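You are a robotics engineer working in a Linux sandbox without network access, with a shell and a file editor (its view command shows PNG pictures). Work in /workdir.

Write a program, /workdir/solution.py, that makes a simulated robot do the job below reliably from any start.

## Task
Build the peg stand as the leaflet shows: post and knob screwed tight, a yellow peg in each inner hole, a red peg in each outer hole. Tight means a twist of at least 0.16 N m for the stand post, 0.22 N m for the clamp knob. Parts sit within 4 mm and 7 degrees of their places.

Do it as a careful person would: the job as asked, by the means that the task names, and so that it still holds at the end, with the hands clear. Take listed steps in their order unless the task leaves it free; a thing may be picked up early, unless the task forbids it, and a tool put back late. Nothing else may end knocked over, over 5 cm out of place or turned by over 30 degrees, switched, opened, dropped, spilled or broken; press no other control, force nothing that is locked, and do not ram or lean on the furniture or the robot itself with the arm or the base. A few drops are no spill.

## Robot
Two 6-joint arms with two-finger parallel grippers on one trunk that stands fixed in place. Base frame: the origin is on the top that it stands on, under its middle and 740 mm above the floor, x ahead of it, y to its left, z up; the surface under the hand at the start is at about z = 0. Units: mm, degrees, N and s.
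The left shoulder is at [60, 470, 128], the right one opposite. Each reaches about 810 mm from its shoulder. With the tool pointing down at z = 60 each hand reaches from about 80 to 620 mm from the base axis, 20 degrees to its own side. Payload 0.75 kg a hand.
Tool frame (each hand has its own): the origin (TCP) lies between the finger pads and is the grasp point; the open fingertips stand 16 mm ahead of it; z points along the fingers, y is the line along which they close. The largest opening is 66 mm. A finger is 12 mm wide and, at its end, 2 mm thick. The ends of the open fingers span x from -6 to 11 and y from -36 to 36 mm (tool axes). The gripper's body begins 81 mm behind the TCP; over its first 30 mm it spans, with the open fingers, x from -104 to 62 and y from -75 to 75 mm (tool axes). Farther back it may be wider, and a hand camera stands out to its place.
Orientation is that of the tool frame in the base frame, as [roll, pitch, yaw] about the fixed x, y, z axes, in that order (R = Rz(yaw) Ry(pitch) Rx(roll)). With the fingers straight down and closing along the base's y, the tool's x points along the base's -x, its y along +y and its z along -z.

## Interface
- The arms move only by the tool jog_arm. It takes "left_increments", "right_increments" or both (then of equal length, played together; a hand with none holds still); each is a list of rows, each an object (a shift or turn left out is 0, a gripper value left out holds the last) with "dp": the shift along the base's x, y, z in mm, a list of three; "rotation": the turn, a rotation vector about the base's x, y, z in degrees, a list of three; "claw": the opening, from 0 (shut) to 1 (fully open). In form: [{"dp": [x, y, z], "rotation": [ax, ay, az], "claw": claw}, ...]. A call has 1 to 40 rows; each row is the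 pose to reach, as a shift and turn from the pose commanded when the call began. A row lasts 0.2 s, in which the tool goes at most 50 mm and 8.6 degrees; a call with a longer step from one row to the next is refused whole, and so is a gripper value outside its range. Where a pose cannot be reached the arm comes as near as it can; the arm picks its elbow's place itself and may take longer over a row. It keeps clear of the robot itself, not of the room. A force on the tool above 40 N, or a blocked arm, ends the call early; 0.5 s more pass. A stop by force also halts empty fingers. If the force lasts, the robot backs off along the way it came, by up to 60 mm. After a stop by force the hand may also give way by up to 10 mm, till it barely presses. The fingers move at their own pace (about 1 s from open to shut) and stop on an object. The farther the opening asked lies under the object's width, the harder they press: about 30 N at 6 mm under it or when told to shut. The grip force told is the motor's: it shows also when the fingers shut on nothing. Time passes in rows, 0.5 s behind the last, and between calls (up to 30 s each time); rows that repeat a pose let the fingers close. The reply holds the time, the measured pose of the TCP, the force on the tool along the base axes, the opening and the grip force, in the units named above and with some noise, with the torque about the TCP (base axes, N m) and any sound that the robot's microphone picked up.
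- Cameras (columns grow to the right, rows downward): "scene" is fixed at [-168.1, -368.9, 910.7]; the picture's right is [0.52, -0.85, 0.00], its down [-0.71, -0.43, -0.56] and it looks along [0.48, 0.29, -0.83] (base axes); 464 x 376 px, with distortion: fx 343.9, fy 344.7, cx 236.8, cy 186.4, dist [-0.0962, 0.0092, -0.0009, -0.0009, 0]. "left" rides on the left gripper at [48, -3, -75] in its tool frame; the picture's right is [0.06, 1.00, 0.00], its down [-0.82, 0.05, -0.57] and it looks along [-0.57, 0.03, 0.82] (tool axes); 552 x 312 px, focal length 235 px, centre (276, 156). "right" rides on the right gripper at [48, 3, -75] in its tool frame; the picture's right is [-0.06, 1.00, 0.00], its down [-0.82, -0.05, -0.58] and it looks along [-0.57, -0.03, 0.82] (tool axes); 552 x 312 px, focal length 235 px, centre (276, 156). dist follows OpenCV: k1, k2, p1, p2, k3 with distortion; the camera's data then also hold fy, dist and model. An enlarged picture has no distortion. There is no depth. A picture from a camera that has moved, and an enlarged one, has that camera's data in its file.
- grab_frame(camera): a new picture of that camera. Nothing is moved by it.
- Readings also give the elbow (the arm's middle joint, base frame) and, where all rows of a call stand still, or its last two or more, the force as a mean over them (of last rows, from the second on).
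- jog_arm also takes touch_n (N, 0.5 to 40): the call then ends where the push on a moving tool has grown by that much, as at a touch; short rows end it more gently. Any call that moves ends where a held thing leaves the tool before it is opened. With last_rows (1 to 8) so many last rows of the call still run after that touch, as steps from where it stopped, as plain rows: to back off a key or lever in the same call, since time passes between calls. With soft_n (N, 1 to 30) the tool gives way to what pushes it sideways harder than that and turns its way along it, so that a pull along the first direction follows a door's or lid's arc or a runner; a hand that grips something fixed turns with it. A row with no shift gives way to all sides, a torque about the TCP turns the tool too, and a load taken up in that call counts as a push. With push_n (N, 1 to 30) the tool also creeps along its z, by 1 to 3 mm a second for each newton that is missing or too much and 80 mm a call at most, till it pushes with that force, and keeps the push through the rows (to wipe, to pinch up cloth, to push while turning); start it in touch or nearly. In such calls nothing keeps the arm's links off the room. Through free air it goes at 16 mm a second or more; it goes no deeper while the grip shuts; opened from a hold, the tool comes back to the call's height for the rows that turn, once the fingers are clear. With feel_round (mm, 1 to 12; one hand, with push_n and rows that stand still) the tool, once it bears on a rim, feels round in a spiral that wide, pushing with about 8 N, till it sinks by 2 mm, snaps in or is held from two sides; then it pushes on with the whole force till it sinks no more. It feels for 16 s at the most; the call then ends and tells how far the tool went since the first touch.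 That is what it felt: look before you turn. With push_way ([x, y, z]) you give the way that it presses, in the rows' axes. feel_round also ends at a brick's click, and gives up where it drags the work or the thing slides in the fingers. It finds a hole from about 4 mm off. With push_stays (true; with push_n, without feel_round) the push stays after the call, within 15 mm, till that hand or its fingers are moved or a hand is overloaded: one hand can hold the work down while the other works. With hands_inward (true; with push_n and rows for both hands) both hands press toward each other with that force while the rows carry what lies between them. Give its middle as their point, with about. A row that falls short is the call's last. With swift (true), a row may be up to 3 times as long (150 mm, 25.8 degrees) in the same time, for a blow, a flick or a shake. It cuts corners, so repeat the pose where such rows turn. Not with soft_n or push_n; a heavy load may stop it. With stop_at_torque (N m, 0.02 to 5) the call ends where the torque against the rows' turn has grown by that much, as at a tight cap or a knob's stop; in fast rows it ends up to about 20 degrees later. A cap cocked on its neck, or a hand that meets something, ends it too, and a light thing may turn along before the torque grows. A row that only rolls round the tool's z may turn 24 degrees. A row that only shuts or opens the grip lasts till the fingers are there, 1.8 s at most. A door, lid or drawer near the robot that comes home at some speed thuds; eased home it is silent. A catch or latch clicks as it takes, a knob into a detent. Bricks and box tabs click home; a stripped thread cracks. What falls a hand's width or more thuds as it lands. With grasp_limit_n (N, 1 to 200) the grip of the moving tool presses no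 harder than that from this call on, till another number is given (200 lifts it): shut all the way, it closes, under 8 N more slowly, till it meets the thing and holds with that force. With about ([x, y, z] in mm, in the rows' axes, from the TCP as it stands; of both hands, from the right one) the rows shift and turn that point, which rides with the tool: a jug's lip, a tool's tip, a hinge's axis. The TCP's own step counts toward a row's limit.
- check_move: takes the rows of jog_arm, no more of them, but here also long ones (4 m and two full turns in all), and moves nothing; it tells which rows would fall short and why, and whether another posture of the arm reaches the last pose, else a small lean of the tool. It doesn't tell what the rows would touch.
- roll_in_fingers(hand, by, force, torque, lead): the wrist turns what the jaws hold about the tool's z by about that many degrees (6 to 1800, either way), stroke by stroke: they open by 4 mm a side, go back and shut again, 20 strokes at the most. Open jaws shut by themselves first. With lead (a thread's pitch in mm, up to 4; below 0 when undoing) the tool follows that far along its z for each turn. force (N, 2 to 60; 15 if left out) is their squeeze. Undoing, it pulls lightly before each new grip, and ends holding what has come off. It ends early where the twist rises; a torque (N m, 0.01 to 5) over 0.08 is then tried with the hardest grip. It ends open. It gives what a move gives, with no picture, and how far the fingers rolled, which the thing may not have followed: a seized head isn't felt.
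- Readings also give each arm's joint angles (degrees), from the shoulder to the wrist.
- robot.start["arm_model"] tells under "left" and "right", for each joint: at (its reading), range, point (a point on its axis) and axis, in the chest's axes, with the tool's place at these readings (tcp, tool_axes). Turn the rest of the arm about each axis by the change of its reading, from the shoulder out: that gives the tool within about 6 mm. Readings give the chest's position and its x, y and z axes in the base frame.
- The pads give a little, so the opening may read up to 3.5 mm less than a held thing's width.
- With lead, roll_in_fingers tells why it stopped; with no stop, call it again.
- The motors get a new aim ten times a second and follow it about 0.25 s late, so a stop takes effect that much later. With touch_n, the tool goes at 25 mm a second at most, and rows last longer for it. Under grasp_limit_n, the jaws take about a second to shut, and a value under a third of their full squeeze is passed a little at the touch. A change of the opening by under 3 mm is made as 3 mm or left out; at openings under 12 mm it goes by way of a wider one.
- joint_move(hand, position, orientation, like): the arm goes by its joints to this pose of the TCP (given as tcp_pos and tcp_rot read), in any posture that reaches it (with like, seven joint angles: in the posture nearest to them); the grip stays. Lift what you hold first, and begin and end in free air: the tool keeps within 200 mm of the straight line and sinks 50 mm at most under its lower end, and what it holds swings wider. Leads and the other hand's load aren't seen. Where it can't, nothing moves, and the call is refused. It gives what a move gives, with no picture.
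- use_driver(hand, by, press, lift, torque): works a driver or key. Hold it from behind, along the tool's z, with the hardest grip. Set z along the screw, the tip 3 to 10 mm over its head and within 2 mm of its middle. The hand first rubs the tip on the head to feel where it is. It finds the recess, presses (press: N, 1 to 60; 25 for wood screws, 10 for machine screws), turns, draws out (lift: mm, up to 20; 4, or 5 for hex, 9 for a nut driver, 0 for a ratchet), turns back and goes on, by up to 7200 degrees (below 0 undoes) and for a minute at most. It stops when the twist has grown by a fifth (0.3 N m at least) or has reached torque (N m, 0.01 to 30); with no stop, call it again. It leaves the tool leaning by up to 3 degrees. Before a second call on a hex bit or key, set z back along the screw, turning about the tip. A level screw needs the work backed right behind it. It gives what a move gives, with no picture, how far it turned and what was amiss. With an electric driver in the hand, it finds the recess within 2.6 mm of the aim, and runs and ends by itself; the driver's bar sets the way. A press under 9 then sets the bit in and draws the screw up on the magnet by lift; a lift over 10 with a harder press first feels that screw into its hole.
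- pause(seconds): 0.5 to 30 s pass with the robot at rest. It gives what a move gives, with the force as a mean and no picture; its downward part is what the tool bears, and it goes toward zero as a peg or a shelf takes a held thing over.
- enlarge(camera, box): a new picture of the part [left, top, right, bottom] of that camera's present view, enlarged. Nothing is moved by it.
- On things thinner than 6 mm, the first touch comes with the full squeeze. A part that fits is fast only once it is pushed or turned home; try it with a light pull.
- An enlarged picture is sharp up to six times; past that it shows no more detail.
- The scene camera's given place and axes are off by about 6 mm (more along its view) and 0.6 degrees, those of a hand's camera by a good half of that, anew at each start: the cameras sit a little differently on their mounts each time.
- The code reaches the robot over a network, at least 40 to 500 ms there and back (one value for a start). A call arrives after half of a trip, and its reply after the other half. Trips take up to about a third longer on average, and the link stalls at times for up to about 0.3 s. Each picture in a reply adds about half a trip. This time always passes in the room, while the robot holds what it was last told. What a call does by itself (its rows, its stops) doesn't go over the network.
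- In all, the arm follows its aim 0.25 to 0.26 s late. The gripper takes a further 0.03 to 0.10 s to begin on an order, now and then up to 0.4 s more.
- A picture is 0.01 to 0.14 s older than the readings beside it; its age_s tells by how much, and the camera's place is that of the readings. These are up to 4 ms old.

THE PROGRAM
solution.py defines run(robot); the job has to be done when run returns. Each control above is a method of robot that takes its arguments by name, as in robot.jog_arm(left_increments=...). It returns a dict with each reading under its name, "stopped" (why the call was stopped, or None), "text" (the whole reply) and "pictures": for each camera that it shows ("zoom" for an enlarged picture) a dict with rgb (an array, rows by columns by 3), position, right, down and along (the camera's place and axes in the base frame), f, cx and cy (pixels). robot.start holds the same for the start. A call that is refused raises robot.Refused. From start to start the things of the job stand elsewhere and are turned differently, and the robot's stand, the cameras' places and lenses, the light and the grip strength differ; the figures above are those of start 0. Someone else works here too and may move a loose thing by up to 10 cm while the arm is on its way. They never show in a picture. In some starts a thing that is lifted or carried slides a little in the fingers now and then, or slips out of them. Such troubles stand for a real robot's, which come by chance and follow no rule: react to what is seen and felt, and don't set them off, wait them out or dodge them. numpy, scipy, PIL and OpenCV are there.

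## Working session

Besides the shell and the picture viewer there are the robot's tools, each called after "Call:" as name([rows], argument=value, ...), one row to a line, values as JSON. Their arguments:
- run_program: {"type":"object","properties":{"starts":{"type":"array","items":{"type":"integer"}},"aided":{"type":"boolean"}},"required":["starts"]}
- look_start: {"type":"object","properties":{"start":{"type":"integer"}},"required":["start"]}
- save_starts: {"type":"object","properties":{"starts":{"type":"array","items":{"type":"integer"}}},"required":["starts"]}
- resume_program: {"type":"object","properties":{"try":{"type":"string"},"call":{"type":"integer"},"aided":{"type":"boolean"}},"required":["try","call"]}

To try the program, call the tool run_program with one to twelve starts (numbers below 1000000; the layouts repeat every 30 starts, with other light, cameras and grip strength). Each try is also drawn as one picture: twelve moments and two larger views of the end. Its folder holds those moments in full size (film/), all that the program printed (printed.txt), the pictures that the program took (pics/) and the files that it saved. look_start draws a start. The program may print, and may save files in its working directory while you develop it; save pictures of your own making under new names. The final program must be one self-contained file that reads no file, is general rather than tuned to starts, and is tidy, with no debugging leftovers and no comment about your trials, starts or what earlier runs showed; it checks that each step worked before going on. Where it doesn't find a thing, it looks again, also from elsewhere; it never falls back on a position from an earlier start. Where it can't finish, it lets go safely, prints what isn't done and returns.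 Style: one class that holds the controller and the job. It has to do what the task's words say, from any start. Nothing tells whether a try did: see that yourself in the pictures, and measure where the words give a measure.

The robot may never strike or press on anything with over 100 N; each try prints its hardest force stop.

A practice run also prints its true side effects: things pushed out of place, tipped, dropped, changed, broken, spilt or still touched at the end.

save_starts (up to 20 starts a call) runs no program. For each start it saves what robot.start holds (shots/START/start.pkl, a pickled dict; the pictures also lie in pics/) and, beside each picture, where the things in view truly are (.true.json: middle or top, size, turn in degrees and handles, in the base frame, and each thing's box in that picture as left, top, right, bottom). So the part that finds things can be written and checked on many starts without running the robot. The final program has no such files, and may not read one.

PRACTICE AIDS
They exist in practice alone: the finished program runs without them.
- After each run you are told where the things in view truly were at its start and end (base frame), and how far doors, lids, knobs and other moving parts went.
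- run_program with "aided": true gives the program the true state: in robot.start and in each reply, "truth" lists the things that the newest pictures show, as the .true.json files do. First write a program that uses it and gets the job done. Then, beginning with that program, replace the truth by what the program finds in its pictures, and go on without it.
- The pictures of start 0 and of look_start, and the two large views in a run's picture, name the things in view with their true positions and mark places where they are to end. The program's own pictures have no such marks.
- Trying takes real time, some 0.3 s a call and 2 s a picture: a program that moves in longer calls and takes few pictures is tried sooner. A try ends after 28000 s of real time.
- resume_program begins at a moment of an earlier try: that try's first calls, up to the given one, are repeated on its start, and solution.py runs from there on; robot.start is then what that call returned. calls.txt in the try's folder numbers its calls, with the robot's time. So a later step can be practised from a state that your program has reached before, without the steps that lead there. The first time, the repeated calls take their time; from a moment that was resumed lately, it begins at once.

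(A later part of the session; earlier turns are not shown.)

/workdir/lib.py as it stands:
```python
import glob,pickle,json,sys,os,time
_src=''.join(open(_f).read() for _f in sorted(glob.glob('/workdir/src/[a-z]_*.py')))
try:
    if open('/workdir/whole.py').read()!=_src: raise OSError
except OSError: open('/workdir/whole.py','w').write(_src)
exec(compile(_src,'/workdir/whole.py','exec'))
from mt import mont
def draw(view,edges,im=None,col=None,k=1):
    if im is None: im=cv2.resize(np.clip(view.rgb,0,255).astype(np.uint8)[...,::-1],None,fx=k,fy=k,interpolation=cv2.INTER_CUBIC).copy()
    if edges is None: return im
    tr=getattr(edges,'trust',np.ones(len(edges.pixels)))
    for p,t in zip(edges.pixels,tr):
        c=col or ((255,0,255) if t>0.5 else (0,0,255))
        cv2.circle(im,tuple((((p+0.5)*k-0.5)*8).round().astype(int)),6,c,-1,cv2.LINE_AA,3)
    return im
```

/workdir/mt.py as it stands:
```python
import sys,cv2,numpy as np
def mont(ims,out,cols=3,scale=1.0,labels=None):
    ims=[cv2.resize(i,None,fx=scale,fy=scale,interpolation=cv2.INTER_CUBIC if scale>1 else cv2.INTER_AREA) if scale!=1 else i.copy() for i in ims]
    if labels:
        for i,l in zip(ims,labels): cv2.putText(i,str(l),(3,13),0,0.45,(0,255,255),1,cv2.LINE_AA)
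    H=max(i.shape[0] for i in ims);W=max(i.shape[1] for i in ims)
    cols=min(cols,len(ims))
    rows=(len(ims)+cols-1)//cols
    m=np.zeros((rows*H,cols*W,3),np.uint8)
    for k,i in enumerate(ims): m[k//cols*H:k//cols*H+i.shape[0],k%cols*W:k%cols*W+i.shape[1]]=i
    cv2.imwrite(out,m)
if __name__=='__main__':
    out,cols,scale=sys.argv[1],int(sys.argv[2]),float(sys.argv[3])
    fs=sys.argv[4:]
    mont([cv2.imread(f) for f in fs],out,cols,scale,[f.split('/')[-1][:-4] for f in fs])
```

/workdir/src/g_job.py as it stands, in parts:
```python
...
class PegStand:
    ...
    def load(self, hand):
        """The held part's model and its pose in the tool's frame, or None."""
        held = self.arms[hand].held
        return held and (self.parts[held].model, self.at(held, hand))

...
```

Call:
run_program(starts=[61], aided=true)

```text
start 61: the program crashed; ended at 6 s after 4 calls; force stops 0; side effects: none; picture: runs/029_start61/film.png
truly, at the start (base frame, mm): weighted foot middle [199.0, -18.0, 28.0], turned -123.0 degrees; arm hub middle [455.0, -13.0, 25.0], turned -59.0 degrees; peg arm middle [273.0, 253.0, 27.0], turned -100.0 degrees; yellow hanging peg middle [208.0, -184.0, 46.0], turned -100.0 degrees; red hanging peg middle [191.0, -282.0, 46.0], turned -100.0 degrees; peg arm middle [332.0, 243.0, 27.0], turned -100.0 degrees; yellow hanging peg middle [264.0, -244.0, 46.0], turned -100.0 degrees; red hanging peg middle [199.0, -233.0, 46.0], turned -100.0 degrees; peg arm middle [391.0, 233.0, 27.0], turned -100.0 degrees; yellow hanging peg middle [247.0, -343.0, 46.0], turned -100.0 degrees; red hanging peg middle [272.0, -195.0, 46.0], turned -100.0 degrees; peg arm middle [508.0, 306.0, 14.0], turned 30.0 degrees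; yellow hanging peg middle [183.0, -332.0, 46.0], turned -100.0 degrees; red hanging peg middle [255.0, -293.0, 46.0], turned -100.0 degrees; stand post middle [498.0, -140.0, 19.0], turned 92.0 degrees; clamp knob middle [372.0, -293.0, 18.0], turned -100.0 degrees
truly, at the end (base frame, mm): weighted foot middle [199.0, -18.0, 28.0], turned -123.0 degrees; arm hub middle [455.0, -13.0, 25.0], turned -59.0 degrees; peg arm middle [273.0, 253.0, 27.0], turned -100.0 degrees; yellow hanging peg middle [208.0, -184.0, 46.0], turned -100.0 degrees; red hanging peg middle [191.0, -282.0, 46.0], turned -100.0 degrees; peg arm middle [332.0, 243.0, 27.0], turned -100.0 degrees; yellow hanging peg middle [264.0, -244.0, 46.0], turned -100.0 degrees; red hanging peg middle [199.0, -233.0, 46.0], turned -100.0 degrees; peg arm middle [391.0, 233.0, 27.0], turned -100.0 degrees; yellow hanging peg middle [247.0, -343.0, 46.0], turned -100.0 degrees; red hanging peg middle [272.0, -195.0, 46.0], turned -100.0 degrees; peg arm middle [508.0, 306.0, 14.0], turned 30.0 degrees; yellow hanging peg middle [183.0, -332.0, 46.0], turned -100.0 degrees; red hanging peg middle [255.0, -293.0, 46.0], turned -100.0 degrees; stand post middle [498.0, -140.0, 19.0], turned 92.0 degrees; clamp knob middle [372.0, -293.0, 18.0], turned -100.0 degrees
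Traceback (most recent call last):
  File "solution.py", line 23, in run
    j.exact=False; j.swing(h,np.array(q)*DEG); T0=j.at(h)
                   ~~~~~~~^^^^^^^^^^^^^^^^^^^
  File "/workdir/whole.py", line 1182, in swing
    reply = self.robot.joint_move(
Refused: it found no way there; nothing moved
```

```bash
cd /workdir && python - <<'E'
from lib import *
np.set_printoptions(precision=2,linewidth=220,floatmode='fixed',sign=' ',suppress=True)
O=pickle.load(open(sorted(glob.glob('runs/*/out.pkl'))[-1],'rb'))
for p in (45,50):
  for tag in ('now','slow','exact1','exact6','exact3h'):
    X_=[o for o in O if o[:2]==(p,tag)]; P=np.array([o[2] for o in X_]); E=np.array([o[4] for o in X_]); D=np.array([o[3] for o in X_])
    print(p,'%8s'%tag,'rms',np.sqrt((P**2).mean(0)),'joints',np.sqrt((E**2).mean(0)),'over',(E*np.sign(D)).mean(0))
for o in O:
    if o[:2]==(45,'exact6'): print('d',o[3],'e',o[4],'lag',o[5])
E
```

```text
45      now rms nan joints nan over nan
45     slow rms nan joints nan over nan
45   exact1 rms nan joints nan over nan
45   exact6 rms nan joints nan over nan
45  exact3h rms nan joints nan over nan
50      now rms nan joints nan over nan
50     slow rms nan joints nan over nan
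50   exact1 rms nan joints nan over nan
50   exact6 rms nan joints nan over nan
50  exact3h rms nan joints nan over nan<stdin>:7: RuntimeWarning: Mean of empty slice.
numpy/_core/_methods.py:144: RuntimeWarning: invalid value encountered in scalar divide
  ret = ret.dtype.type(ret / rcount)
```

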